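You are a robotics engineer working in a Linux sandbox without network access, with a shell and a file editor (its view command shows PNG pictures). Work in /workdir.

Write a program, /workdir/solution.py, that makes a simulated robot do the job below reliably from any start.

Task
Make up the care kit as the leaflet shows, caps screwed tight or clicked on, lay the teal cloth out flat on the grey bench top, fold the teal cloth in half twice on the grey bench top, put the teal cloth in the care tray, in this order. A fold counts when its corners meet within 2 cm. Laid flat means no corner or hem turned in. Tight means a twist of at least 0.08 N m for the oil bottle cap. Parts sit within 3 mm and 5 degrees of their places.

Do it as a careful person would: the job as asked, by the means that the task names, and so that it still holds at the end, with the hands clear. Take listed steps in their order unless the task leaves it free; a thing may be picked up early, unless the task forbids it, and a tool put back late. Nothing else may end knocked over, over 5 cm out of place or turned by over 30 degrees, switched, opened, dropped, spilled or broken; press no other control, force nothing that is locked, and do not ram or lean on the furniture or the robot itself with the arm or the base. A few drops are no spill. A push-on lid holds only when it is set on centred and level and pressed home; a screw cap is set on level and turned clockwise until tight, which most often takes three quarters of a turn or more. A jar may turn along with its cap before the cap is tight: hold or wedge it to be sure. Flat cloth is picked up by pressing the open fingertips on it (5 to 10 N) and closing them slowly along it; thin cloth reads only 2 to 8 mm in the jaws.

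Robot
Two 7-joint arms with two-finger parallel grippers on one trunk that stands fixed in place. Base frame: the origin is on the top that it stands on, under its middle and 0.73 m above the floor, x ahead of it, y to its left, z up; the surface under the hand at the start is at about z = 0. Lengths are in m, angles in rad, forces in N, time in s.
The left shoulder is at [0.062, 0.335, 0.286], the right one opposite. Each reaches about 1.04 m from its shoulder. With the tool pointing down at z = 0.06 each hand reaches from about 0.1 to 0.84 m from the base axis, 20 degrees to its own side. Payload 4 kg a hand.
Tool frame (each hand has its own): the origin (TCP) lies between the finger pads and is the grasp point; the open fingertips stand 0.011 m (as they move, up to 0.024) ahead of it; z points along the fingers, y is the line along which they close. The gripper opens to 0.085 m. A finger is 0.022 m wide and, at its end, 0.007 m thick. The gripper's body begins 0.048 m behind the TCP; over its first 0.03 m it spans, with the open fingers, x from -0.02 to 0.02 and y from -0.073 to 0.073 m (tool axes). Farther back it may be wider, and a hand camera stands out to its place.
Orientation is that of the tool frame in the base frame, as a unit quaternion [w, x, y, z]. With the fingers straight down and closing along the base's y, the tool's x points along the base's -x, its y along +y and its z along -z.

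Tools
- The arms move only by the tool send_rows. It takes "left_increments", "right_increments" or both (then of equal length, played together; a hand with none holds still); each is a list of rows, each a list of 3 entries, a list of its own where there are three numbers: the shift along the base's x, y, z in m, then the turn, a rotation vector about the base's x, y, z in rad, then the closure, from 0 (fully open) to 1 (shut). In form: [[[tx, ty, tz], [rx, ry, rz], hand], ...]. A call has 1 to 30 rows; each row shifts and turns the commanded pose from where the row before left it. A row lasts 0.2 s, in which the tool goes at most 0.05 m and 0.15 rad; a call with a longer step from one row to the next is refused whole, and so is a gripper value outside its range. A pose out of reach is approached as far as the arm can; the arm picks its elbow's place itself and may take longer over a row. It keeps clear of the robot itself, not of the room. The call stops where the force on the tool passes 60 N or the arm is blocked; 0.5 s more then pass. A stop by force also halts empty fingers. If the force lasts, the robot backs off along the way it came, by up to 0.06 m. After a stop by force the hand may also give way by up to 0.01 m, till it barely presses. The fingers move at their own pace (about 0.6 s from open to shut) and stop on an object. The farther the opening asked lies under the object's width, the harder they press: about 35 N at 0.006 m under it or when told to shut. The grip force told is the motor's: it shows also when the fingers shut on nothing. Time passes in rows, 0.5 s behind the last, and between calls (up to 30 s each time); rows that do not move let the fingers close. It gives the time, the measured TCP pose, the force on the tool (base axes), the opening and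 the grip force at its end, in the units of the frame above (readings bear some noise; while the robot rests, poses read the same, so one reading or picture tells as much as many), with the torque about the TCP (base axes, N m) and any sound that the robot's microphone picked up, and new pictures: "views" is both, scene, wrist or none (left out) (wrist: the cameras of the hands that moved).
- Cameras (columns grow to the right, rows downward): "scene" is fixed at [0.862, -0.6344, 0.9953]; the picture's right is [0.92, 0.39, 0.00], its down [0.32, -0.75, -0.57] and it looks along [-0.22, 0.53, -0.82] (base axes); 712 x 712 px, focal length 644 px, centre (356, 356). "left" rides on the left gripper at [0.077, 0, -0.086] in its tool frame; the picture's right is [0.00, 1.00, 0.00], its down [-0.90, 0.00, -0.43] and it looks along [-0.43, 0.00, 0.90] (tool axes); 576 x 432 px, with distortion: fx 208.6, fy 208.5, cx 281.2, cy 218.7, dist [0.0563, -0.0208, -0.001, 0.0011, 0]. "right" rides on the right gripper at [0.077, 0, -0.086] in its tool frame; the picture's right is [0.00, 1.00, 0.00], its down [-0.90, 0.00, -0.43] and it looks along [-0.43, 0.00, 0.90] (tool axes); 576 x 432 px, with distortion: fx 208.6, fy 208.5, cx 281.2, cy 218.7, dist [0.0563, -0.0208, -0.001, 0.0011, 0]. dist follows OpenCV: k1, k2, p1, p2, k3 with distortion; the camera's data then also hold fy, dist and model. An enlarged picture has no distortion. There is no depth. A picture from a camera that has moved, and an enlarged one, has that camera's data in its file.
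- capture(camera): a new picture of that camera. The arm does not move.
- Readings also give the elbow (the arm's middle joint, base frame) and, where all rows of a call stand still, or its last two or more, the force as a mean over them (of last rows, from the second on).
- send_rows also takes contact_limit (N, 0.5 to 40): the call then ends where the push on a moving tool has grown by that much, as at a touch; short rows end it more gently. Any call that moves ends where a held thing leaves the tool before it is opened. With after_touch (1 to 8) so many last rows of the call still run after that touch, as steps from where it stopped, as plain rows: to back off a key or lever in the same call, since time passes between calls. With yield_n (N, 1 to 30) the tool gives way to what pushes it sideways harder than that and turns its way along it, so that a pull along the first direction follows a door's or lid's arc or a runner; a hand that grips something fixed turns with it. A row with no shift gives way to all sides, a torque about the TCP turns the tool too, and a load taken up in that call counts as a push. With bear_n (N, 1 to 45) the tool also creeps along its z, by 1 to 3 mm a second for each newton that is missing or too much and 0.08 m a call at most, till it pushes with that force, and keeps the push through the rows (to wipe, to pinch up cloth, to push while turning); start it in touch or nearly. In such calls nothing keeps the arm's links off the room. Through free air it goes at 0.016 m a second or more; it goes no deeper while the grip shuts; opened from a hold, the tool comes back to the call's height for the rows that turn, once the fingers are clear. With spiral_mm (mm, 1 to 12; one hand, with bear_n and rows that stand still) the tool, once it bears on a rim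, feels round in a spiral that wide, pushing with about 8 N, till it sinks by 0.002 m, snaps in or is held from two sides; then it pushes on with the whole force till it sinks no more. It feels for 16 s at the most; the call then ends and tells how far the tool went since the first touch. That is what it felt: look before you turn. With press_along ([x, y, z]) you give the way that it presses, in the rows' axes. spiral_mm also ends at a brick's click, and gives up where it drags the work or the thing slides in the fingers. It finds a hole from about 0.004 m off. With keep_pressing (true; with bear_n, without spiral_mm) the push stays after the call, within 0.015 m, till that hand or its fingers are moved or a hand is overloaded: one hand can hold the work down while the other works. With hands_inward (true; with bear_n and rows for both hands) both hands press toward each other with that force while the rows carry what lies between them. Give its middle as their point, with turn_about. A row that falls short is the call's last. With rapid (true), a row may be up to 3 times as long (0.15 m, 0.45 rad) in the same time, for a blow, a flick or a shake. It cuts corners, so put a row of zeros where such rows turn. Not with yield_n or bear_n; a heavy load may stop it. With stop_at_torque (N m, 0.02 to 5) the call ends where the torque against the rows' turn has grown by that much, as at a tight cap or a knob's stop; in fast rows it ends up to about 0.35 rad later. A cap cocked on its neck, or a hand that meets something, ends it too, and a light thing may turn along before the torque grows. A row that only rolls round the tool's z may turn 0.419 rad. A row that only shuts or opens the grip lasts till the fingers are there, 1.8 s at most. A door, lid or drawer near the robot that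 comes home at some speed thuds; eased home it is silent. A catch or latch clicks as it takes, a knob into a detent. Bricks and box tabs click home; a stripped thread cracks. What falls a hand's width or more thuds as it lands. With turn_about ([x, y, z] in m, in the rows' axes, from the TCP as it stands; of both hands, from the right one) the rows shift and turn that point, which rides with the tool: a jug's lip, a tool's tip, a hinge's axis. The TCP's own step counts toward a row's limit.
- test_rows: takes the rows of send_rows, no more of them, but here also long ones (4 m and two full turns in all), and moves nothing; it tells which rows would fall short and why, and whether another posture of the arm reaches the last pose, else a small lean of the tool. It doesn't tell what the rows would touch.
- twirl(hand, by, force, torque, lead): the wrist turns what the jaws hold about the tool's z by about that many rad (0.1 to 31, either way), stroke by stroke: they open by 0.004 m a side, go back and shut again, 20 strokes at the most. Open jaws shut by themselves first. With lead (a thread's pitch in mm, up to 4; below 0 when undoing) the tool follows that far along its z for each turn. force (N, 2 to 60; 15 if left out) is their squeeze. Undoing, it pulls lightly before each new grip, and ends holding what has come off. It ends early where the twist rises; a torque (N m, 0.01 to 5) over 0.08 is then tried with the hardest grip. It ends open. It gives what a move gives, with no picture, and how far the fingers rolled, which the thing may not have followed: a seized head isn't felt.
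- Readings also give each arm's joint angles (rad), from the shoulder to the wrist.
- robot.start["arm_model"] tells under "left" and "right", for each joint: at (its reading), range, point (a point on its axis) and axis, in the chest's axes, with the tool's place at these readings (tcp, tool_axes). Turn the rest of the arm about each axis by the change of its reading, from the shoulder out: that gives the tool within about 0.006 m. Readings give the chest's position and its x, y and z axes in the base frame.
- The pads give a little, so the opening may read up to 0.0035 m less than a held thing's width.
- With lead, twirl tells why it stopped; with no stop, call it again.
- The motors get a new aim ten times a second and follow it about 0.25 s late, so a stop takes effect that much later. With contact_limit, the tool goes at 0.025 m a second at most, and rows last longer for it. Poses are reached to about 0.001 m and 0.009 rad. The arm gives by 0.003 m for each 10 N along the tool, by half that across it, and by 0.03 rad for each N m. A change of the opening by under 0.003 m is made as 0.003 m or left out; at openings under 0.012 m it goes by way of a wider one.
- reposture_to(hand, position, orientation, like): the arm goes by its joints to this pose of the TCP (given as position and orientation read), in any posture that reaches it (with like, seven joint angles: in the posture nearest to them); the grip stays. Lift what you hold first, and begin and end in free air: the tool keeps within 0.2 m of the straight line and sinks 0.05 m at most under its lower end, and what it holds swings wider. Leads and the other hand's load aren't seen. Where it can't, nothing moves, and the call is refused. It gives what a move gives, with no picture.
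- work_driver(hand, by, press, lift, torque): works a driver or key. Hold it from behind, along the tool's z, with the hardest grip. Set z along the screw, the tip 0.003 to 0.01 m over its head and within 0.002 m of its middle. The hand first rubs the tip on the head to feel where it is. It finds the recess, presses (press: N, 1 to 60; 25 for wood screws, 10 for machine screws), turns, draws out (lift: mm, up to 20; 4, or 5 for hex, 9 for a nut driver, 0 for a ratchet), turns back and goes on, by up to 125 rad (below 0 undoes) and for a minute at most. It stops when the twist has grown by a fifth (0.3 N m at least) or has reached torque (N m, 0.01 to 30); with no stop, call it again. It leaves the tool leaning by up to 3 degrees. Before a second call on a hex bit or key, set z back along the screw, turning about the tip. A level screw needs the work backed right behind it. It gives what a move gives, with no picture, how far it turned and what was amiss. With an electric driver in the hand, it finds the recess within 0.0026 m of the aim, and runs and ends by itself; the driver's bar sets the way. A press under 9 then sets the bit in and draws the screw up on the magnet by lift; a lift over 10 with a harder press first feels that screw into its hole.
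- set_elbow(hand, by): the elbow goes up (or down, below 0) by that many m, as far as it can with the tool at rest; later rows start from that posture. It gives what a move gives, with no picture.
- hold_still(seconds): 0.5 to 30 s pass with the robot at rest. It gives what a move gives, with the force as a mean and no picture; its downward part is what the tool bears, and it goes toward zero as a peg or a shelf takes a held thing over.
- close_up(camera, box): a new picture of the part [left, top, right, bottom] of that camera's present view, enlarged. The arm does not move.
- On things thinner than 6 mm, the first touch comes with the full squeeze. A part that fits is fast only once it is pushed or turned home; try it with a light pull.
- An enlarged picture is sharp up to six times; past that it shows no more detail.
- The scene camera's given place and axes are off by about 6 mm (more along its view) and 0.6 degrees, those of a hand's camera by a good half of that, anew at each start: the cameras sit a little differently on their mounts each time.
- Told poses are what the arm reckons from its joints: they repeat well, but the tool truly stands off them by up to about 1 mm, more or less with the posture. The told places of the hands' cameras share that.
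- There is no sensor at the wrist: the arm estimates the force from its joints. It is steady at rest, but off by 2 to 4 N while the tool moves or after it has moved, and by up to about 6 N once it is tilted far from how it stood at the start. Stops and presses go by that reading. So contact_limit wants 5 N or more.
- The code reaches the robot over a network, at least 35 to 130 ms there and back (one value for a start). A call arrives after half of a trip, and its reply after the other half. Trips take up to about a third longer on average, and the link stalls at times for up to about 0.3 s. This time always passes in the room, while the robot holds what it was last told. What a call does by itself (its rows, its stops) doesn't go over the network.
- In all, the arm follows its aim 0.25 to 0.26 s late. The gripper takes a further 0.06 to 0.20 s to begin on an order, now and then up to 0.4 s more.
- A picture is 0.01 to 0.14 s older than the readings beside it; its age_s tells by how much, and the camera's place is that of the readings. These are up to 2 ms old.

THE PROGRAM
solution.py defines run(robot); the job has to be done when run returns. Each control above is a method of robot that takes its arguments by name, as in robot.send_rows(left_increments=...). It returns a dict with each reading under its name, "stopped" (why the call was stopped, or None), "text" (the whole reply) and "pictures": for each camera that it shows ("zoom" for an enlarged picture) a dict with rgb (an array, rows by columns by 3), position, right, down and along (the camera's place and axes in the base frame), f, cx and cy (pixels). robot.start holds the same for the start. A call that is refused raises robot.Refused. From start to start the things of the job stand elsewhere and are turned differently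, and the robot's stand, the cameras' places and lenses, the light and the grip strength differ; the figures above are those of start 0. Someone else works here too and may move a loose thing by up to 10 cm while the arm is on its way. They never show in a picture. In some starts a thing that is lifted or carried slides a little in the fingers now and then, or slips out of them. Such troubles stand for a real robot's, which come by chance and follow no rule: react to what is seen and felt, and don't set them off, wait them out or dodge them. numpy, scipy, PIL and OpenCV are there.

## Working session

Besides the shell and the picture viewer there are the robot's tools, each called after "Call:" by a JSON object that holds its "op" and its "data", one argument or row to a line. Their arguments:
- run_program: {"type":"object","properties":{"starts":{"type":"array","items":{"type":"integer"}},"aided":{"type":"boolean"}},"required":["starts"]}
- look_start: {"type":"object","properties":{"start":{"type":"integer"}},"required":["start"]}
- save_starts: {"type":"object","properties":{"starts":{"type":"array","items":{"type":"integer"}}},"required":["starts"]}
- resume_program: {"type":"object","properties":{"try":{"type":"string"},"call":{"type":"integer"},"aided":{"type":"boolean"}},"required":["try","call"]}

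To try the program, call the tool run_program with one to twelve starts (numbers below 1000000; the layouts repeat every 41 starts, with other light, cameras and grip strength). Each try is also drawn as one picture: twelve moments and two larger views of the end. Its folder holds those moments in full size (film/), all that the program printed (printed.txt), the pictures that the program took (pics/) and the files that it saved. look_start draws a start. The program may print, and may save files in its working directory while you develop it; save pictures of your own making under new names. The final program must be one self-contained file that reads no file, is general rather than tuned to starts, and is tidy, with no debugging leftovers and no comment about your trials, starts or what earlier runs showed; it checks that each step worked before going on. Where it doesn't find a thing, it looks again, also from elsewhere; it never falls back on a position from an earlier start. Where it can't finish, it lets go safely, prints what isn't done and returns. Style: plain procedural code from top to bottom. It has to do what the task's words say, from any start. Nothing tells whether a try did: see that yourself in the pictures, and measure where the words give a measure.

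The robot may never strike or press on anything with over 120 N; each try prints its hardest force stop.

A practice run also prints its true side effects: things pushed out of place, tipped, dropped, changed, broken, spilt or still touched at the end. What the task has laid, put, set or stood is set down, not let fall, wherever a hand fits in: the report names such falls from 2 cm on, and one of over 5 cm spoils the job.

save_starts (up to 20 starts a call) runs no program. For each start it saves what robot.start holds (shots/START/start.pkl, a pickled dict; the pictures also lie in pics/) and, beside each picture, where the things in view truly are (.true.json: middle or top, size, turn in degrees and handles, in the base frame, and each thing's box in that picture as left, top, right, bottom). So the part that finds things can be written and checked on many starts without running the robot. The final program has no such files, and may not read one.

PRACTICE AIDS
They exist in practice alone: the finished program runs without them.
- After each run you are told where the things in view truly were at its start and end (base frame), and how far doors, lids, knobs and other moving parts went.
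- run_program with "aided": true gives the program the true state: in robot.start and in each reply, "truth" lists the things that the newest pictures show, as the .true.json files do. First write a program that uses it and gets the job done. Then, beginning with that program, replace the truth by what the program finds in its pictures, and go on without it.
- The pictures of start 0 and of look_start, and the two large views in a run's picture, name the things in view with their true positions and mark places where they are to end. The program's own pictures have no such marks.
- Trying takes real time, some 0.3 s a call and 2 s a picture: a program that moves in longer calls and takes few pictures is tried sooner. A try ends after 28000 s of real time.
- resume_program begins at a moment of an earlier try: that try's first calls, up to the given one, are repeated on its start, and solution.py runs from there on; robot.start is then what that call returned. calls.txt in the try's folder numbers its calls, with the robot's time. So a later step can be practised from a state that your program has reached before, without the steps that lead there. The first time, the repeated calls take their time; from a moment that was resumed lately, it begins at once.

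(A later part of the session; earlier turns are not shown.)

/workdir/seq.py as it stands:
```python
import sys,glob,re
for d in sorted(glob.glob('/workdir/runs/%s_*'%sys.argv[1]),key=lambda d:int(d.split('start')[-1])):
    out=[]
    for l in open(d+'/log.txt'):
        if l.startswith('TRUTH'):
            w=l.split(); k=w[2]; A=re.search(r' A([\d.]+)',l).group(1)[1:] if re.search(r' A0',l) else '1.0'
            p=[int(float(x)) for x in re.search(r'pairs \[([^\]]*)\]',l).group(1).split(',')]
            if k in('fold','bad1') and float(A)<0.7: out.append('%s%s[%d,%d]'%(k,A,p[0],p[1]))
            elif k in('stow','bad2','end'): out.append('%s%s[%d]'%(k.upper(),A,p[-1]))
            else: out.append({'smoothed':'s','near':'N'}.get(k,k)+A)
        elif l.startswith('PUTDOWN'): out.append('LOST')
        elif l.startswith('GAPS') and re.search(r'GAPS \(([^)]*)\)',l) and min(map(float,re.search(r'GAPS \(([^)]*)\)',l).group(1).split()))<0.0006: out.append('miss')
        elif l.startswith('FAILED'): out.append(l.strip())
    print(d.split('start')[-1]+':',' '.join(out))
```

```bash
cd /workdir && python3 seq.py 040 2>&1 | cut -c1-230 | head -150
```

```text
123: ends.24 hem.42 scr.85 N.90 s.92 s.94 s.92 s.93 s.94 scr.94 N.96 s.97 s.98 s.99 flat.99 slid1.97 slid1.97 fold1.50 slid2.50 slid2.50 slid2.49 fold2.26 slid4.26 END.25[10]
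124: one.16 ends.29 scr.40 N.94 brushed.94 s.96 s.96 s.96 s.96 centred.96 s.97 s.97 flat.97 slid1.97 slid1.97 fold1.49 slid2.49 slid2.49 fold2.25 slid4.26 END.25[10]
127: ends.24 ends.24 one.24 ends.28 scr.30 miss scr.32 hem.45 scr.78 N.92 s.96 s.96 s.98 s.98 flat.98 slid1.96 slid1.95 fold1.50 one.50 ends.43 scr.43
131: one.18 ends.29 scr.40 N.92 brushed.94 centred.96 s.98 s.99 s.99 flat.99 slid1.98 fold1.50 slid2.49 slid2.49 fold2.26 one.25 scr.55 scr.76 N.94 s.96 s.97 s.97 s.98 flat.98 slid1.95 slid1.93 fold1.49 slid2.49 slid2.49 fold2.26 
137: one.18 ends.32 hem.34 scr.44 N.90 brushed.95 scr.95 scr.92 N.95 brushed.95 s.97 s.98 s.97 s.98 scr.98 N.96 s.97 s.97 s.97 s.98 scr.98 N.97 s.98 s.99 s.99 s.99 flat.99 slid1.98 fold1.50 one.50 ends.41 scr.50
139: ends.19 scr.39 N.96 s.98 s.98 s.98 s.98 s.99 flat.99 slid1.97 fold1.50 one.50 ends.39 scr.43 miss scr.43 LOST one.39 ends.29 hem.52 N.95 s.96 s.96 s.97 flat.97 slid1.97 fold1.49 slid2.49 slid2.50 fold2.27 one.27
141: ends.22 scr.31 scr.78 N.97 s.98 s.99 flat.99 slid1.97 fold1.50 slid2.50 slid2.50 fold2.26 slid4.26 END.23[19] one.24 ends.38 hem.39 scr.59
144: ends.18 hem.42 scr.79 scr.92 N.93 brushed.93 scr.93 N.88 s.89 s.90 s.89 s.89 s.89 scr.89 scr.92 N.94 s.98 s.98 s.98 flat.98 slid1.98 fold1.50 slid2.50 slid2.50 fold2.25 one.25 scr.65 scr.79
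145: ends.17 ends.24 hem.39 scr.39 scr.76 scr.74 scr.77 scr.73 scr.80 N.94 brushed.96 s.97 s.97 s.98 flat.98 slid1.97 slid1.97 fold1.50 slid2.50 slid2.50 miss missed.48 slid2.49 fold2.26 one.26
148: 
151: 
152: one.25 ends.26 hem.36 scr.77 N.96 s.97 s.98 flat.98 slid1.98 fold1.50 slid2.50 slid2.50 fold2.25 one.25 scr.52 hem.84 scr.92 N.98 s.99 s1.0 flat1.0 slid1.98 fold1.50 slid2.50 slid2.49 miss missed.49 slid2.49 fold2.25 slid4.25
```

```bash
cd /workdir && cat src/d_fold.py src/e_run.py src/z_dev.py
```

```text
# ---------------------------------------------------------------- folding and stowing the cloth

OVERHANG = {1: vec(0.0165, 0.019), 2: vec(0.0145, 0.0245), 4: vec(0.019, 0.027)}
BITE, SLANT, ROLL, SCOOP_GAP = vec(0.021, 0.022), vec(0.62, 0.8), 0.2, 0.06
SIDES = np.array([[1], [-1]])
ROLLS = vec(0, np.pi)


def corners_from(P, ahead):
    """The outline's near corners and its far ones, each left and right."""
    K = four_sides(P)[0]
    K = np.roll(K, 2 - np.argmax((K + np.roll(K, 1, 0)) @ ahead), 0)
    outs = [unit(unit(K[k] - K[k - 1]) + unit(K[k] - K[k - 3])) for k in range(4)]
    C = np.array([P[np.argmax(P @ out)] + 0.002 * out for out in outs])
    return C[[3, 0]], C[[2, 1]]


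def slide(far, goal, marks, gap):
    """Presses on the cloth and draws it till the side with these corners runs along y, with its middle at goal.

    marks: for each hand, how far behind that side and how far to the left it presses.
    """
    ahead = unit(np.cross(far[0] - far[1], EZ))
    turn, depth = -bearing(ahead), np.mean([back for back, _ in marks.values()])
    first, last = far.mean(0) - depth * ahead, goal - depth * EX
    arms = {h: rot(-EZ * turn) @ vec(depth - back, left, 0) for h, (back, left) in marks.items()}
    closing = arms.get("left", np.cross(EZ, ahead))
    yaws = {h: easy_yaw(h, first + arm, closing, turn, last + rot(EZ * turn) @ arm, 0.1 * EX) for h, arm in arms.items()}

    def poses(t):
        outs = {h: rot(EZ * t * turn) @ arm for h, arm in arms.items()}
        return {h: tips_at(h, first + t * (last - first) + out + 0.003 * EZ, yaws[h] + t * turn, gap,
                           making_way(h, unit(out), yaws[h] + t * turn)) for h, out in outs.items()}
    trace("SLIDE", np.degrees(turn), first, last, [(fits(poses(t)), len(marks) > 1 and arms_apart(poses(t)), lean_of(poses(t))) for t in (0, 0.5, 1)], np.degrees(list(yaws.values())))
    if not fits(poses(0)) or "left" not in marks and not done(go("left", vec(0.45, 0.4, 0.33))):
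        return False
    if done(move(*way_onto(poses(0)))):
        move({"rows": 3}, *[{**poses(t), "speed": 0.075} for t in (0.25, 0.5, 0.75, 1)], {"rows": 1}, bear_n=5)
    lift_off(marks)
    return True


def from_the_side(h, p, slant, roll, gap=0.0, way=EX):
    """The pose of a hand that comes in from its side at a slant, rolled about its axis, with its lower fingertip at p.

    It leans as far as the reach needs, and as it takes to keep the left arm above the leaflet.
    """
    out = SIDE_OF[h] * np.cross(EZ, way)
    z, up = -out * np.sin(slant) - EZ * np.cos(slant), EZ * np.sin(slant) - out * np.cos(slant)
    x = way * np.cos(roll) + up * np.sin(roll)
    for lean in np.arange(0, 0.5, 0.01):
        R = rot(lean * unit(np.cross(z, EX))) @ np.column_stack([x, np.cross(z, x), z])
        tcp = p + np.sign(R[2, 1]) * R[:, 1] * gap / 2 - reach_of_tips(gap) * R[:, 2]
        if arm_span(h, tcp, R) < min(0.697, 0.523 + 0.58 * (tcp - 0.31 * R[:, 2])[2] + (h == "right")):
            break
    return tcp, R, gap


def both(points, slant, rolls, gap=0.0, speed=0.12, way=EX):
    """A leg that brings the lower fingertips of the left and the right hand to these points."""
    each = zip(HANDS, points, slant * np.ones(2), rolls * np.ones(2))
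    return {"speed": speed, "direct": True, **{h: from_the_side(h, p, s, roll, gap, way) for h, p, s, roll in each}}


def points_of(h, legs):
    return np.array([leg[h][0] + hand_points(leg[h][2]) @ leg[h][1].T for leg in legs])


def folding(first, last, layers):
    """Legs that take the fingertips over in an arc, and legs that then let go and draw the fingers out.

    A lower arc would drag the cloth along; a higher one would roll the fold past the middle.
    """
    shares, rolls = (0.09, 0.25, 0.41, 0.52, 0.63, 0.79, 0.92, 0.985, 1), (0.6, 1.1, 1.4, 1.6, 1.8, 2.13, 2.5, 2.77, 2.85)
    low, high = vec(35, 79, 112, 119, 106, 75, 38, 11, 0) / 1000, vec(41, 92, 120, 124, 115, 89, 49, 15, 0) / 1000
    heights = zip(0.45 * low + 0.55 * high, low) if layers == 1 else zip(high, high)
    over = [both(first + t * (last - first) + np.vstack(height) * (EZ - 0.03 * EY * SIDES),
                 np.interp(t, (0, 0.25, 0.7, 1), (0.75, 1.05, 1.05, 0.65)), ROLLS + roll) for t, height, roll in zip(shares, heights, rolls)]
    out = [both(last + aside * EY * SIDES + z * EZ, 0.65, ROLLS + rolls[-1], 0.008 + 0.012 * layers, speed)
           for aside, z, speed in (*[(0, 0, 0.12)] * 3, (0.035, 0.003, 0.06), (0.035, 0.09, 0.2))]
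    return over, out


def left_limit():
    """How far to the left the cloth may lie, for the left hand to have room beside the tray as it folds."""
    def clearance(y):
        over, out = folding(*(vec(x, y - 0.02, 0.01) * np.ones((2, 1)) for x in (EDGE + 0.015, EDGE + 0.015 - CLOTH)), 2)
        return min(0.006, room(np.vstack(points_of("left", over + out)), ["bench"]))
    return max(min(0.06, free_middle()[1] + 0.16) - np.arange(0, 0.09, 0.01), key=clearance)


def over_the_edge(P, ahead, layers, lengths):
    """Slides the cloth till the side that faces ahead just overhangs the bench's front edge.

    Gives its near corners then and its far ones, or None if it won't go there.
    """
    limit, over = left_limit(), OVERHANG[layers]
    for go_round in range(6):
        near, far = corners_from(P, ahead)
        far = np.array([b + np.clip(length - norm(b - a), 0, 0.014) * unit(b - a) for a, b, length in zip(near, far, lengths)])
        axis = unit((far - near).sum(0))
        if layers == 2:
            far -= np.outer((far - far.mean(0)) @ axis, axis)
        excess, goal = far[:, 0] - EDGE - over, vec(EDGE + over.mean(), limit - norm(far[0] - far[1]) / 2, 0)
        trace("EDGE", goal, near, far, excess)
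        if ahead[0] > 0.9 and -0.04 < far[0, 1] - limit < 0.01:
            if -0.0035 - 0.0005 * go_round < excess.min() and excess.max() < 0.004 + 0.0015 * go_round:
                rim = P[abs(P[:, 0] - EDGE + 0.005) < 0.01, 1]
                return near, np.column_stack([far[:, 0], (rim.max(), rim.min()), (0, 0)])
            goal[1] = far[:, 1].mean()
        back = 0.065 if excess.mean() < 0 else lengths.mean() - 0.065
        far -= np.outer(over - over.mean(), axis)
        if layers == 1:
            slid = slide(far, goal, dict(left=(back, 0.122), right=(back, -0.122)), 0.0)
        elif layers == 2 and abs(bearing(axis)) > 0.25:
            goal = vec(free_middle()[0] + CLOTH / 2, max(goal[1], -0.02), 0)
            slid = slide(far, goal, dict(right=(0.055, 0), left=(0.238, 0)), 0.06)
        else:
            slid = slide(far, goal, dict(right=(back, 0)), OPEN)
        if not slid:
            break
        P, ahead = look_at_cloth(goal - EX * lengths.mean() / 2), EX
        show(P, [], "slid%d" % layers)
    return None


def scooping(points, rolls):
    """Legs that set the hands down beside the corners, legs that scoop these up as the hands shut, and legs that back out."""
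    def leg(aside, z, gap=SCOOP_GAP, speed=0.05, off_edge=0):
        shifts = np.column_stack([off_edge * vec(1, 0), aside * vec(1, -1), z * vec(1, 1)])
        return both(points + shifts, SLANT, rolls + ROLL, gap, speed)
    entry = BITE * (1 - np.sin(SLANT))
    beside = [both(points + vec(-0.06, 0, 0.18) + 0.1 * EY * SIDES, SLANT, 1.25 * rolls + ROLL, SCOOP_GAP, 0.24),
              leg(0.05, 0.04, speed=0.2), leg(0.05, -0.031, speed=0.09, off_edge=0.003)]
    under = [leg(entry, -0.031, speed=0.06, off_edge=0.003), leg(entry, -0.003 - BITE * np.cos(SLANT)), leg(0, 0, speed=0.04)]
    shut = [leg(0, 0, gap) for gap in (*np.linspace(SCOOP_GAP, 0.015, 6)[1:], 0)]
    return beside, under + shut, [leg(0.05, -0.004, 0.04), *beside[1::-1]]


def take_corners(far, rolls, thickness):
    """Takes the overhanging corners by their faces: a finger slips in under each and lifts it as the hand shuts.

    Gives the places of these fingertips; or None, with both hands empty and clear, if one holds less than its thickness.
    """
    points = np.column_stack([EDGE + vec(0.0155, 0.0175), far[:, 1] - BITE * SIDES[:, 0], (0.003, 0.003)])
    beside, scoop, out = scooping(points, rolls)
    trace("CLAMP", points, [arm_span(h, *beside[2][h][:2]) for h in HANDS])
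    taken = done(move(*beside[:2]))
    if taken:
        raise_elbow()
        taken = done(move(beside[2], {}))
        trace("ELBOW", S["left"]["elbow"], S["left"]["force"], S["right"]["force"])
    for h in HANDS[::-1]:
        steps = [{h: leg[h], "speed": leg["speed"]} for leg in scoop]
        taken = taken and done(move(*steps, {"rows": 3})) and holds(h) and S[h]["gap"] > thickness[HANDS.index(h)]
    trace("GAPS", [S[h]["gap"] for h in HANDS], [S[h]["force"] for h in HANDS])
    trace("stage", "clamped", points.mean(0), np.ptp(points[:, 1]) / 2 + 0.06)
    if taken:
        return points
    move({**{h: (None, None, 0.04) for h in HANDS}, "rows": 3}, *out)
    return None


def at_the_corners(P, ahead, layers, rolls, thickness=(0, 0)):
    """Brings the side that faces ahead over the edge and takes its corners; gives the near ones, these and the fingertips."""
    lengths = np.linalg.norm(np.subtract(*corners_from(P, ahead)), axis=1) - 0.002
    S["loose"] = EX - EY
    for _ in range(3):
        corners = over_the_edge(P, ahead, layers, lengths)
        if corners is None:
            break
        points = take_corners(corners[1], rolls, thickness)
        if points is not None:
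            return *corners, points
        P, ahead = look_at_cloth(corners[1].mean(0) - EX * lengths.mean() / 2), EX
        show(P, [], "missed")
    return None


def carry(legs):
    """Plays legs with the cloth in both hands, and tells whether they still have it."""
    return done(move(*legs)) and all(map(holds, HANDS))


def near_corners(near):
    """The corners that still lie on the bench, as the left hand sees them in the middle of a fold; the scoop draws them along."""
    P = outline(snap("left", near.mean(0), np.ptp(near[:, 1]) / 2 + 0.05, 0.0), near.mean(0), 0.003)
    if P is None:
        return near
    outs = (SIDES * EY - EX) / np.sqrt(2)
    seen = np.array([P[np.argmax(P @ out - (np.linalg.norm(P - p, axis=1) > 0.04))] + 0.002 * out for p, out in zip(near, outs)])
    trace("NEAR", seen, seen - near)
    return np.where(np.linalg.norm(seen - near, axis=1, keepdims=True) < 0.025, seen, near)


def look_at_corner(corner, out):
    """An enlarged picture of a corner of the cloth, from above and a little outside it."""
    h = "right" if corner[1] < -0.17 else "left"
    R = down(np.pi / 2 if h == "right" else -np.pi)
    p = hand_for_eye(at(corner + 0.06 * out, 0.27), R)
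    if h == "right":
        go("left", vec(0.45, 0.15, 0.3))
    go(h, p, leaned(h, p, R, span=0.68))
    v = snap(h, corner - 0.018 * out, 0.045)
    if h == "right":
        go(h, *RIGHT_REST)
    return v


def sharp_lines(light, cloth):
    """Where a picture of cloth has lines too sharp and too long for its weave or its shading."""
    steep = np.hypot(*[ndimage.gaussian_filter(light, 2, order) - ndimage.gaussian_filter(light, 6, order) for order in ((1, 0), (0, 1))])
    limit = max(0.004, 4 * np.median(steep[cloth]))
    lines, count = ndimage.label(steep > 0.6 * limit)
    kept = (ndimage.maximum(steep, lines, np.arange(count + 1)) > limit) & (np.bincount(lines.ravel()) > 60)
    return kept[lines]


def fanning(v, corner, out):
    """How far the layers' corners lie apart: that of the top layer, which its hems fence in, and those in the outline."""
    centre, pitch = corner - 0.018 * out, 0.00025
    rgb, seen = plan_view(v, centre, 0.05, corner[2], pitch, v["rgb"].astype(np.float32))
    if seen.mean() < 0.3:
        return np.inf
    places = (np.stack([*np.indices(seen.shape), 0 * seen], -1) + vec(0.5, 0.5, 0)) * pitch + centre - vec(0.05, 0.05, 0)
    red, green, _ = cv2.split(np.log(cv2.GaussianBlur(rgb, (0, 0), 2) + 1))
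    cloth = ndimage.binary_fill_holes(seen & (red - green < np.percentile((red - green)[seen], (10, 90)) @ (0.55, 0.45)))
    plain = ndimage.distance_transform_edt(cloth & ~sharp_lines(np.log(rgb[..., 1] + 4), ndimage.binary_erosion(cloth, iterations=20)))
    patches, _ = ndimage.label(plain * pitch > 0.003)
    inner = patches[(np.linalg.norm(places - corner + 0.05 * out, axis=2) < 0.02) & (patches > 0)]
    if not len(inner):
        return np.inf
    top = places[patches == np.bincount(inner).argmax()]
    rim = max(cv2.findContours(cloth.astype(np.uint8), cv2.RETR_EXTERNAL, cv2.CHAIN_APPROX_NONE)[0], key=cv2.contourArea)[:, 0]
    P = places[rim[:, 1], rim[:, 0]]
    turn = turning(P, 12) * np.sign(spread(P)) * ndimage.binary_erosion(seen, iterations=14)[rim[:, 1], rim[:, 0]]
    pointed = (turn == ndimage.maximum_filter1d(turn, 25, mode="wrap")) & (turn > 0.9) & (np.linalg.norm(P - corner, axis=1) < 0.04)
    corners = np.vstack([P[pointed], P[np.argmax(P @ out)], top[np.argmax(top @ out)] + 0.0056 * out])
    trace("fan", v, corner, out)
    return np.linalg.norm(corners[:, None] - corners, axis=2).max()


def lies_folded(P, length, loose, z, slack):
    """Whether the cloth is a clean oblong of this length, with its layers together at the corners nearest the points loose."""
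    K, stray = four_sides(P)
    over = np.sort(sides_of(K)) - (CLOTH / 2, CLOTH / 2, length, length)
    trace("FOLDED", spread(P), over, stray)
    if over.min() < -0.017 - slack or over.max() > 0.0095 + slack or stray > 0.0095 + slack:
        return False
    for p in loose:
        k = np.argmin(np.linalg.norm(K - p, axis=1))
        corner, out = at(K[k], z), unit(unit(K[k] - K[k - 1]) + unit(K[k] - K[k - 3]))
        fan = fanning(look_at_corner(corner, out), corner, out)
        trace("FAN", fan)
        if fan > 0.015 + slack:
            return False
    return True


def fold(P, ahead, layers, slack):
    """Folds the side that faces ahead over onto the opposite one; gives the outline then, or None unless the corners meet."""
    taken = at_the_corners(P, ahead, layers, ROLLS)
    if not taken:
        return None
    near, far, first = taken
    offset = (far - first) * (1, -1, 0) + ((0.008, 0.006, 0.013), (0.0065, 0.0025, 0.015))[layers - 1] - 0.001 * EY * SIDES
    over, out = folding(first, near + offset, layers)
    trace("FOLD", first, near + offset, [room(np.vstack(points_of(h, over + out)), ["bench"]) for h in HANDS])
    if carry(over[:4] + [{"rows": 2}]):
        drawn_by = near_corners(near) - near
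        near = near + drawn_by
        trace("stage", "hang", (first + near).mean(0) / 2 + 0.05 * EZ, 0.2)
        over, out = folding(first + EX * max(drawn_by[:, 0].mean(), 0), near + offset, layers)
    if not done(move(*over[4:])):
        move(over[-1], contact_limit=15)
    trace("stage", "laid", near.mean(0) + 0.05 * EX, 0.2)
    move(*out)
    S.update(trailing=-EX, loose=-EX - EY)
    P = look_at_cloth()
    show(P, [], "fold%d" % layers)
    return P if lies_folded(P, CLOTH / layers, near[layers - 1:], 0.003, slack) else None


def ways_in(reach, half):
    """Legs that lay the folded cloth, which hangs so far from the hands, into the tray's compartment; the easiest first."""
    (c, R), ways = S["tray"], []
    path = ((reach - 0.04, reach + 0.11, 1.45, 0.0), (reach + 0.006, reach + 0.035, 1.45, 0.0), (reach - 0.015, reach - 0.02, 1.2, 0.0),
            (0.045, 0.04, 0.8, 0.0), (0.012, 0.012, 0.45, 0.0), (0, 0, 0.3, 0.0), (0, 0, 0.3, 0.03))
    for way, shy, *slants in itertools.product((R[:, 0], R[:, 1], -R[:, 0], -R[:, 1]), (0, 0.012), *[(0.65, 0.55, 0.42, 0.3)] * 2):
        if -2.1 < bearing(way) < 1.2:
            ends = c + R @ vec(0, -0.036 - shy, 0.02) + (reach - CLOTH / 4 - 0.004) * way + half * SIDES * np.cross(EZ, way)
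            legs = [hanging(ends - back * way + z * EZ, np.maximum(slants, 0.55 * roll), roll, gap, way) for back, z, roll, gap in path]
            hands = [points_of(h, legs[1:]) for h in HANDS]
            apart = np.linalg.norm(hands[0][2:, :, None] - hands[1][[2, 3, 4, 4], None], axis=3).min()
            clear, span = room(np.vstack(hands).reshape(-1, 3)), max(arm_span(h, *legs[-1][h][:2]) for h in HANDS)
            cost = sum(abs(legs[-1][h][1][:, 2] @ way) for h in HANDS) + 0.5 * abs(bearing(way)) - sum(slants) + 80 * shy
            ways.append((cost + 500 * max(0, 0.003 - clear) + 200 * max(0, 0.012 - apart) + 50 * max(0, span - 0.69), legs[:-1]))
            trace("way", ways[-1][0], slants, bearing(way), shy, clear, apart)
    trace("waysin")
    return [legs for _, legs in sorted(ways, key=lambda way: way[0])]


def hanging(points, slant, roll, gap=0.0, way=EX):
    """As both, with the hands a little closer the more the cloth hangs from them, so that they don't pull against each other."""
    return both(points - 0.003 * np.sin(roll - 0.3) * SIDES * np.cross(EZ, way), slant, roll, gap, 0.14, way)


def withdraw(h):
    """Raises a hand's upper finger, draws the hand back along its fingers and lifts it."""
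    R = S[h]["aim_R"]
    p = S[h]["aim"] + 0.015 * np.sign(R[2, 1]) * R[:, 1]
    out, up = p - 0.04 * R[:, 2], p - 0.05 * R[:, 2] + 0.1 * EZ
    move({h: (p, None, 0.03)}, {"rows": 3}, {h: (out, leaned(h, out, R, span=0.7)), "speed": 0.06}, {h: (up, leaned(h, up, R))})


def stow(slack):
    """Lifts the folded cloth by two corners, one of them with all its loose ends, and lays it into the tray; checks it there."""
    if not any(find_tray(look_over_goods(shift)) for shift in (0, -0.16, 0.08)):
        raise Failed("the tray was not found")
    taken = at_the_corners(look_at_cloth(), -EY, 4, 0, vec(0.0018, 0.00265) - 0.1 * slack)
    if not taken:
        return False
    near, _, first = taken
    lift = [hanging(first - back * EX + z * EZ, slant, roll)
            for back, z, slant, roll in ((0.02, 0.035, 0.7, 0.8), (0.08, 0.11, 0.8, 1.3), (0.11, 0.18, 0.8, 1.45), (0.13, 0.25, 0.8, 1.45))]
    options = ways_in((first - near)[:, 0].mean(), norm(first[0] - first[1]) / 2 - 0.002)
    legs = next((legs for legs in options[:6] if reachable(*lift[1::2], *legs[1::2])), options[0])
    if not (carry(lift) and carry(legs[:2] + [{"rows": 3}])):
        any(done(move(lift[-1], lift[1], both(first - 0.2 * EX + 0.015 * EZ, SLANT, ROLL))) for _ in range(3))
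        for h in HANDS:
            withdraw(h)
        return False
    trace("stage", "hang", S["tray"][0] + 0.07 * EZ, 0.18)
    if not done(move(*legs[2:])):
        move(legs[-1], contact_limit=10)
    trace("stage", "laid", S["tray"][0], 0.16)
    loose = at(tips("right"), 0)
    for h in HANDS:
        withdraw(h)
    P = look_at_cloth(loose + 0.5 * (S["tray"][0] - loose), 0.012)
    S["loose"] = loose - P.mean(0)
    show(P, [], "end")
    inside = all(map(in_compartment, 0.92 * P[::10] + 0.08 * P.mean(0)))
    return inside and lies_folded(P, CLOTH / 2, [loose], 0.012, slack + 0.001)


def put_cloth_away():
    """Lays the cloth flat, folds it twice and stows it; begins anew where a step comes out amiss."""
    S["trailing"] = EY
    for attempt, slack in enumerate((0, 0, 0.001, 0.002, 0.003, 0.005)):
        if attempt:
            peel()
        P = open_cloth(2 if attempt else 6)
        show(P, [], "flat")
        P = fold(P, EX, 1, slack)
        P = None if P is None else fold(P, -EY, 2, slack)
        if P is not None and stow(slack):
            return
    raise Failed("the cloth does not lie neatly folded in the tray")


# ---------------------------------------------------------------- the job

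def run(robot):
    begin(robot)
    trace("begin", robot)
    to_do = ["make up the kit", "fold the cloth and put it in the tray"]
    try:
        ready_arms()
        make_kit()
        to_do.pop(0)
        put_cloth_away()
        to_do = ["check the kit at the end"]
        survey()
        if len(S["placed"]) < len(NAMES):
            raise Failed("no longer in place: " + ", ".join(name for name in NAMES if name not in S["placed"]))
        print("The kit is made up, and the cloth lies folded in the tray.")
    except (Failed, robot.Refused) as failure:
        if S["held"] and holding(S["held"]):
            set_aside(S["held"])
        part_hands()
        print("Not done: %s (%s)." % ("; ".join(to_do), failure))
    trace("finish")

# ---- development helpers
import time, pickle, os
from PIL import Image
T0=time.time(); CNT=[0]; TRUTH={}
def fmt(x):
    if isinstance(x,np.ndarray): return str(np.round(x,4).tolist())
    if isinstance(x,(float,np.floating)): return str(round(float(x),4))
    if isinstance(x,(list,tuple)): return '('+' '.join(fmt(y) for y in x)+')'
    if isinstance(x,dict): return '{'+' '.join(str(k)+':'+fmt(y) for k,y in x.items())+'}'
    return str(x)
def log(*a):
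    with open('log.txt','a') as f: f.write(' '.join(fmt(x) for x in a)+'\n')
def keep_truth(reply):
    for t in reply.get('truth') or []:
        TRUTH[t['name']+(' top' if 'top' in t and t['name']=='care tray' else '')]=t
def trace(kind,*a):
    if kind=='move':
        reply,poses=a; off={h:miss(h)>0.014 for h in poses}
        keep_truth(reply); S['clock']=reply['clock']
        extra=reply['text'].split('chest axes')[1].split('\n',1)[1:]
        log('  mv t=%.1f w=%d'%(reply['clock'],time.time()-T0),*[(h[0],len(poses[h]),S[h]['p'],'e',np.round(1000*(S[h]['p']-S[h]['aim']),1),'gap',S[h]['gap'],S[h]['squeeze'],'F',S[h]['force'],'q7',S[h]['q'][6],'el',round(S[h]['elbow'][2],3),'OFF' if off[h] else '') for h in poses],*[e[:400].replace('\n',' ') for e in extra if not e.startswith('stops so far') or reply['stopped']])
    elif kind=='snap':
        reply,v=a
        keep_truth(reply)
        CNT[0]+=1; v['id']=CNT[0]
        ok,buf=cv2.imencode('.png',v['rgb'][...,::-1]); open('v%03d.png'%CNT[0],'wb').write(buf.tobytes())
        pickle.dump(dict({k:x for k,x in v.items() if k!='rgb'},truth=dict(TRUTH)),open('v%03d.pkl'%CNT[0],'wb'))
        log('  snap',CNT[0],v['camera'])
    elif kind=='test':
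        if 'every row' not in a[0]: log('  test',a[0][:330].replace('\n',' '))
    elif kind=='found':
        n=a[0]; t=TRUTH.get(TN[n])
        if n not in S['things']: log('NOTFOUND',*a)
        else:
            c,R=S['things'][n]
            log('found',n,a[1],middle_of(n,c,R),'tilt %.1f yaw %.0f'%(np.degrees(np.arccos(min(1,R[2,2]))),np.degrees(bearing(R[:,0]))),*(('err',np.round(1000*(middle_of(n,c,R)-t['centre']),1),t['tilt'],t['yaw']) if t else ()))
    elif kind=='survey':
        log('SURVEY t=%d'%(time.time()-T0),[(n,np.round(np.array(off_seat(n))*(1000,1000,57),1)) for n in S['placed'][-1:] if n in S['things']])
    elif kind=='stage':
        snap('scene',a[1],a[2]); C=np.array(TRUTH['teal cloth']['own_corners']) if 'teal cloth' in TRUTH else None
        if C is not None: log('STAGE',a[0],CNT[0],np.round(1000*C).astype(int).tolist(),np.round(1000*np.sort([norm(C[i]-C[j]) for i in range(4) for j in range(i)])).astype(int).tolist())
    elif kind=='fan':
        v,corner,out=a; C=np.array(TRUTH['teal cloth']['own_corners']) if 'teal cloth' in TRUTH else None
        with open('fans.txt','a') as f: f.write(repr(dict(id=v['id'],corner=corner.tolist(),out=out.tolist()))+'\n')
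    elif kind=='way': S.setdefault('ways',[]).append(a)
    elif kind=='waysin': log('WAYSIN',[w for w in sorted(S.pop('ways'),key=lambda w:w[0])[:2]])
    elif kind=='begin': keep_truth(a[0].start); S['sid']=start_id(); S['wall']=2700
    elif kind=='finish':
        snap('scene',S['tray'][0],0.2); log('FINISH',S.get('clock'),time.time()-T0)
        for k,t in TRUTH.items():
            if k in TN.values() or k in ('care tray','teal cloth'): log('END',t)
    elif kind=='img':
        Image.fromarray(a[1]).save('d%03d_%s.png'%(CNT[0],a[0]))
    else: log(kind,*a)
IDS={(0.4754, 0.432, 0.3127): 0, (0.3919, 0.5143, 0.3505): 1, (0.4647, 0.5045, 0.2773): 2, (0.3949, 0.3744, 0.3131): 3, (0.4372, 0.4503, 0.3449): 4, (0.4168, 0.3496, 0.292): 5, (0.4627, 0.4927, 0.2627): 6, (0.4794, 0.5658, 0.2987): 7, (0.442, 0.4768, 0.2466): 8, (0.4069, 0.477, 0.3294): 9, (0.4994, 0.4907, 0.326): 10, (0.4241, 0.5352, 0.335): 11, (0.4317, 0.4536, 0.2793): 12, (0.516, 0.4579, 0.2992): 13, (0.4185, 0.4665, 0.3023): 14, (0.4406, 0.4909, 0.2819): 15, (0.4945, 0.5117, 0.2654): 16, (0.4664, 0.5258, 0.2838): 17, (0.2601, 0.7613, 0.2477): 18, (0.4245, 0.4613, 0.2662): 19, (0.4976, 0.4952, 0.251): 20, (0.4447, 0.4432, 0.2562): 21, (0.3929, 0.427, 0.3225): 22, (0.4583, 0.5027, 0.334): 23, (0.4159, 0.4688, 0.2643): 24, (0.4575, 0.5974, 0.2679): 25, (0.4112, 0.4731, 0.278): 26, (0.3949, 0.4362, 0.3239): 27, (0.4059, 0.4524, 0.288): 28, (0.3978, 0.3708, 0.3398): 29}
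def start_id(): return IDS.get(tuple(S["robot"].start["left_position"]),-1)

def dev_begin(robot):
    if 'left_position' not in robot.start or 'right_position' not in robot.start: robot.start.update(robot.hold_still(seconds=0.5))
    begin(robot); keep_truth(robot.start); S['sid']=start_id(); S['wall']=4000
    if not all(c in (robot.start.get('pictures') or {}) for c in ('left','right','scene')):
        pics={}
        for c in ('left','right','scene'):
            r=note(robot.capture(camera=c)); pics[c]=r['pictures'][c]; keep_truth(r)
        S['first']=dict(note(robot.hold_still(seconds=0.5)),pictures=pics)
    for h in HANDS:
        if S[h]['gap']<0.012: S[h]['grip']=1.0
class Enough(Failed): pass
def show(P,marks=(),text=''):
    v=S['dbg']; centre=at(P.mean(0),0); centre=free_middle() if centre[1]<0.15 else centre; half=0.24
    img,_=plan_view(v,centre,half,0.003); img=np.clip(img*(130/max(np.median(img[img>0]),1)),0,255).astype(np.uint8)
    def px(k): q=((vec(*k[:2])-centre[:2]+half)*1000).astype(int); return int(q[1]),int(q[0])
    t=TRUTH.get('teal cloth'); text='%d %s A%.2f'%(S['sid'],text,spread(P))
    for q in P[::6]: cv2.circle(img,px(q),1,(255,255,255),-1)
    if t:
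        for i,k in enumerate(t['own_corners']):
            cv2.circle(img,px(k),4,(255,0,0),2); cv2.putText(img,'%d'%i,(px(k)[0]+5,px(k)[1]),0,0.8,(255,255,0),2)
        C=np.array(t['own_corners']); d=np.sort([norm(C[i]-C[j]) for i in range(4) for j in range(i)])
        log('TRUTH',text,t['lies_open'],t['top_z'],'pairs',np.round(1000*d),t['own_corners']); text+=' o%.2f'%(t['lies_open'])
    for m in marks: cv2.circle(img,px(m),9,(255,255,255),3)
    img=np.ascontiguousarray(img[20:460]); cv2.putText(img,text,(3,435),0,0.9,(255,255,255),2)
    S['shown']=S.get('shown',0)+1
    trace('img','%02d_plan'%S['shown'],img)
    if (S.get('clock',0)>S.get('until',1e9) or time.time()-T0>S.get('wall',1e9)) and text.split()[1] in ('ends','hem','scr','one'): raise Enough()
def drawn(v,name,c,R):
    img=v['rgb'].copy(); P,n=edges_of(name)(c,R,v)
    for u in project(v,c+P@R.T):
        if in_picture(v,u): img[int(round(u[1])),int(round(u[0]))]=(0,255,0)
    return img
TN={OIL:'worktop oil bottle',SOAP:'wood soap bottle',TIN:'beeswax tin',OIL_CAP:'oil bottle cap',SOAP_CAP:'soap bottle cap',LID:'beeswax tin lid'}

def run_no():
    import re
    m=re.findall(r'(\d\d\d)_',os.getcwd()); return int(m[-1]) if m else -1

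def ray(v, pixel):
    return unit(v["R"] @ vec((pixel[0] + 0.5 - v["cx"]) / v["f"], (pixel[1] + 0.5 - v["cy"]) / v["fy"], 1))
```

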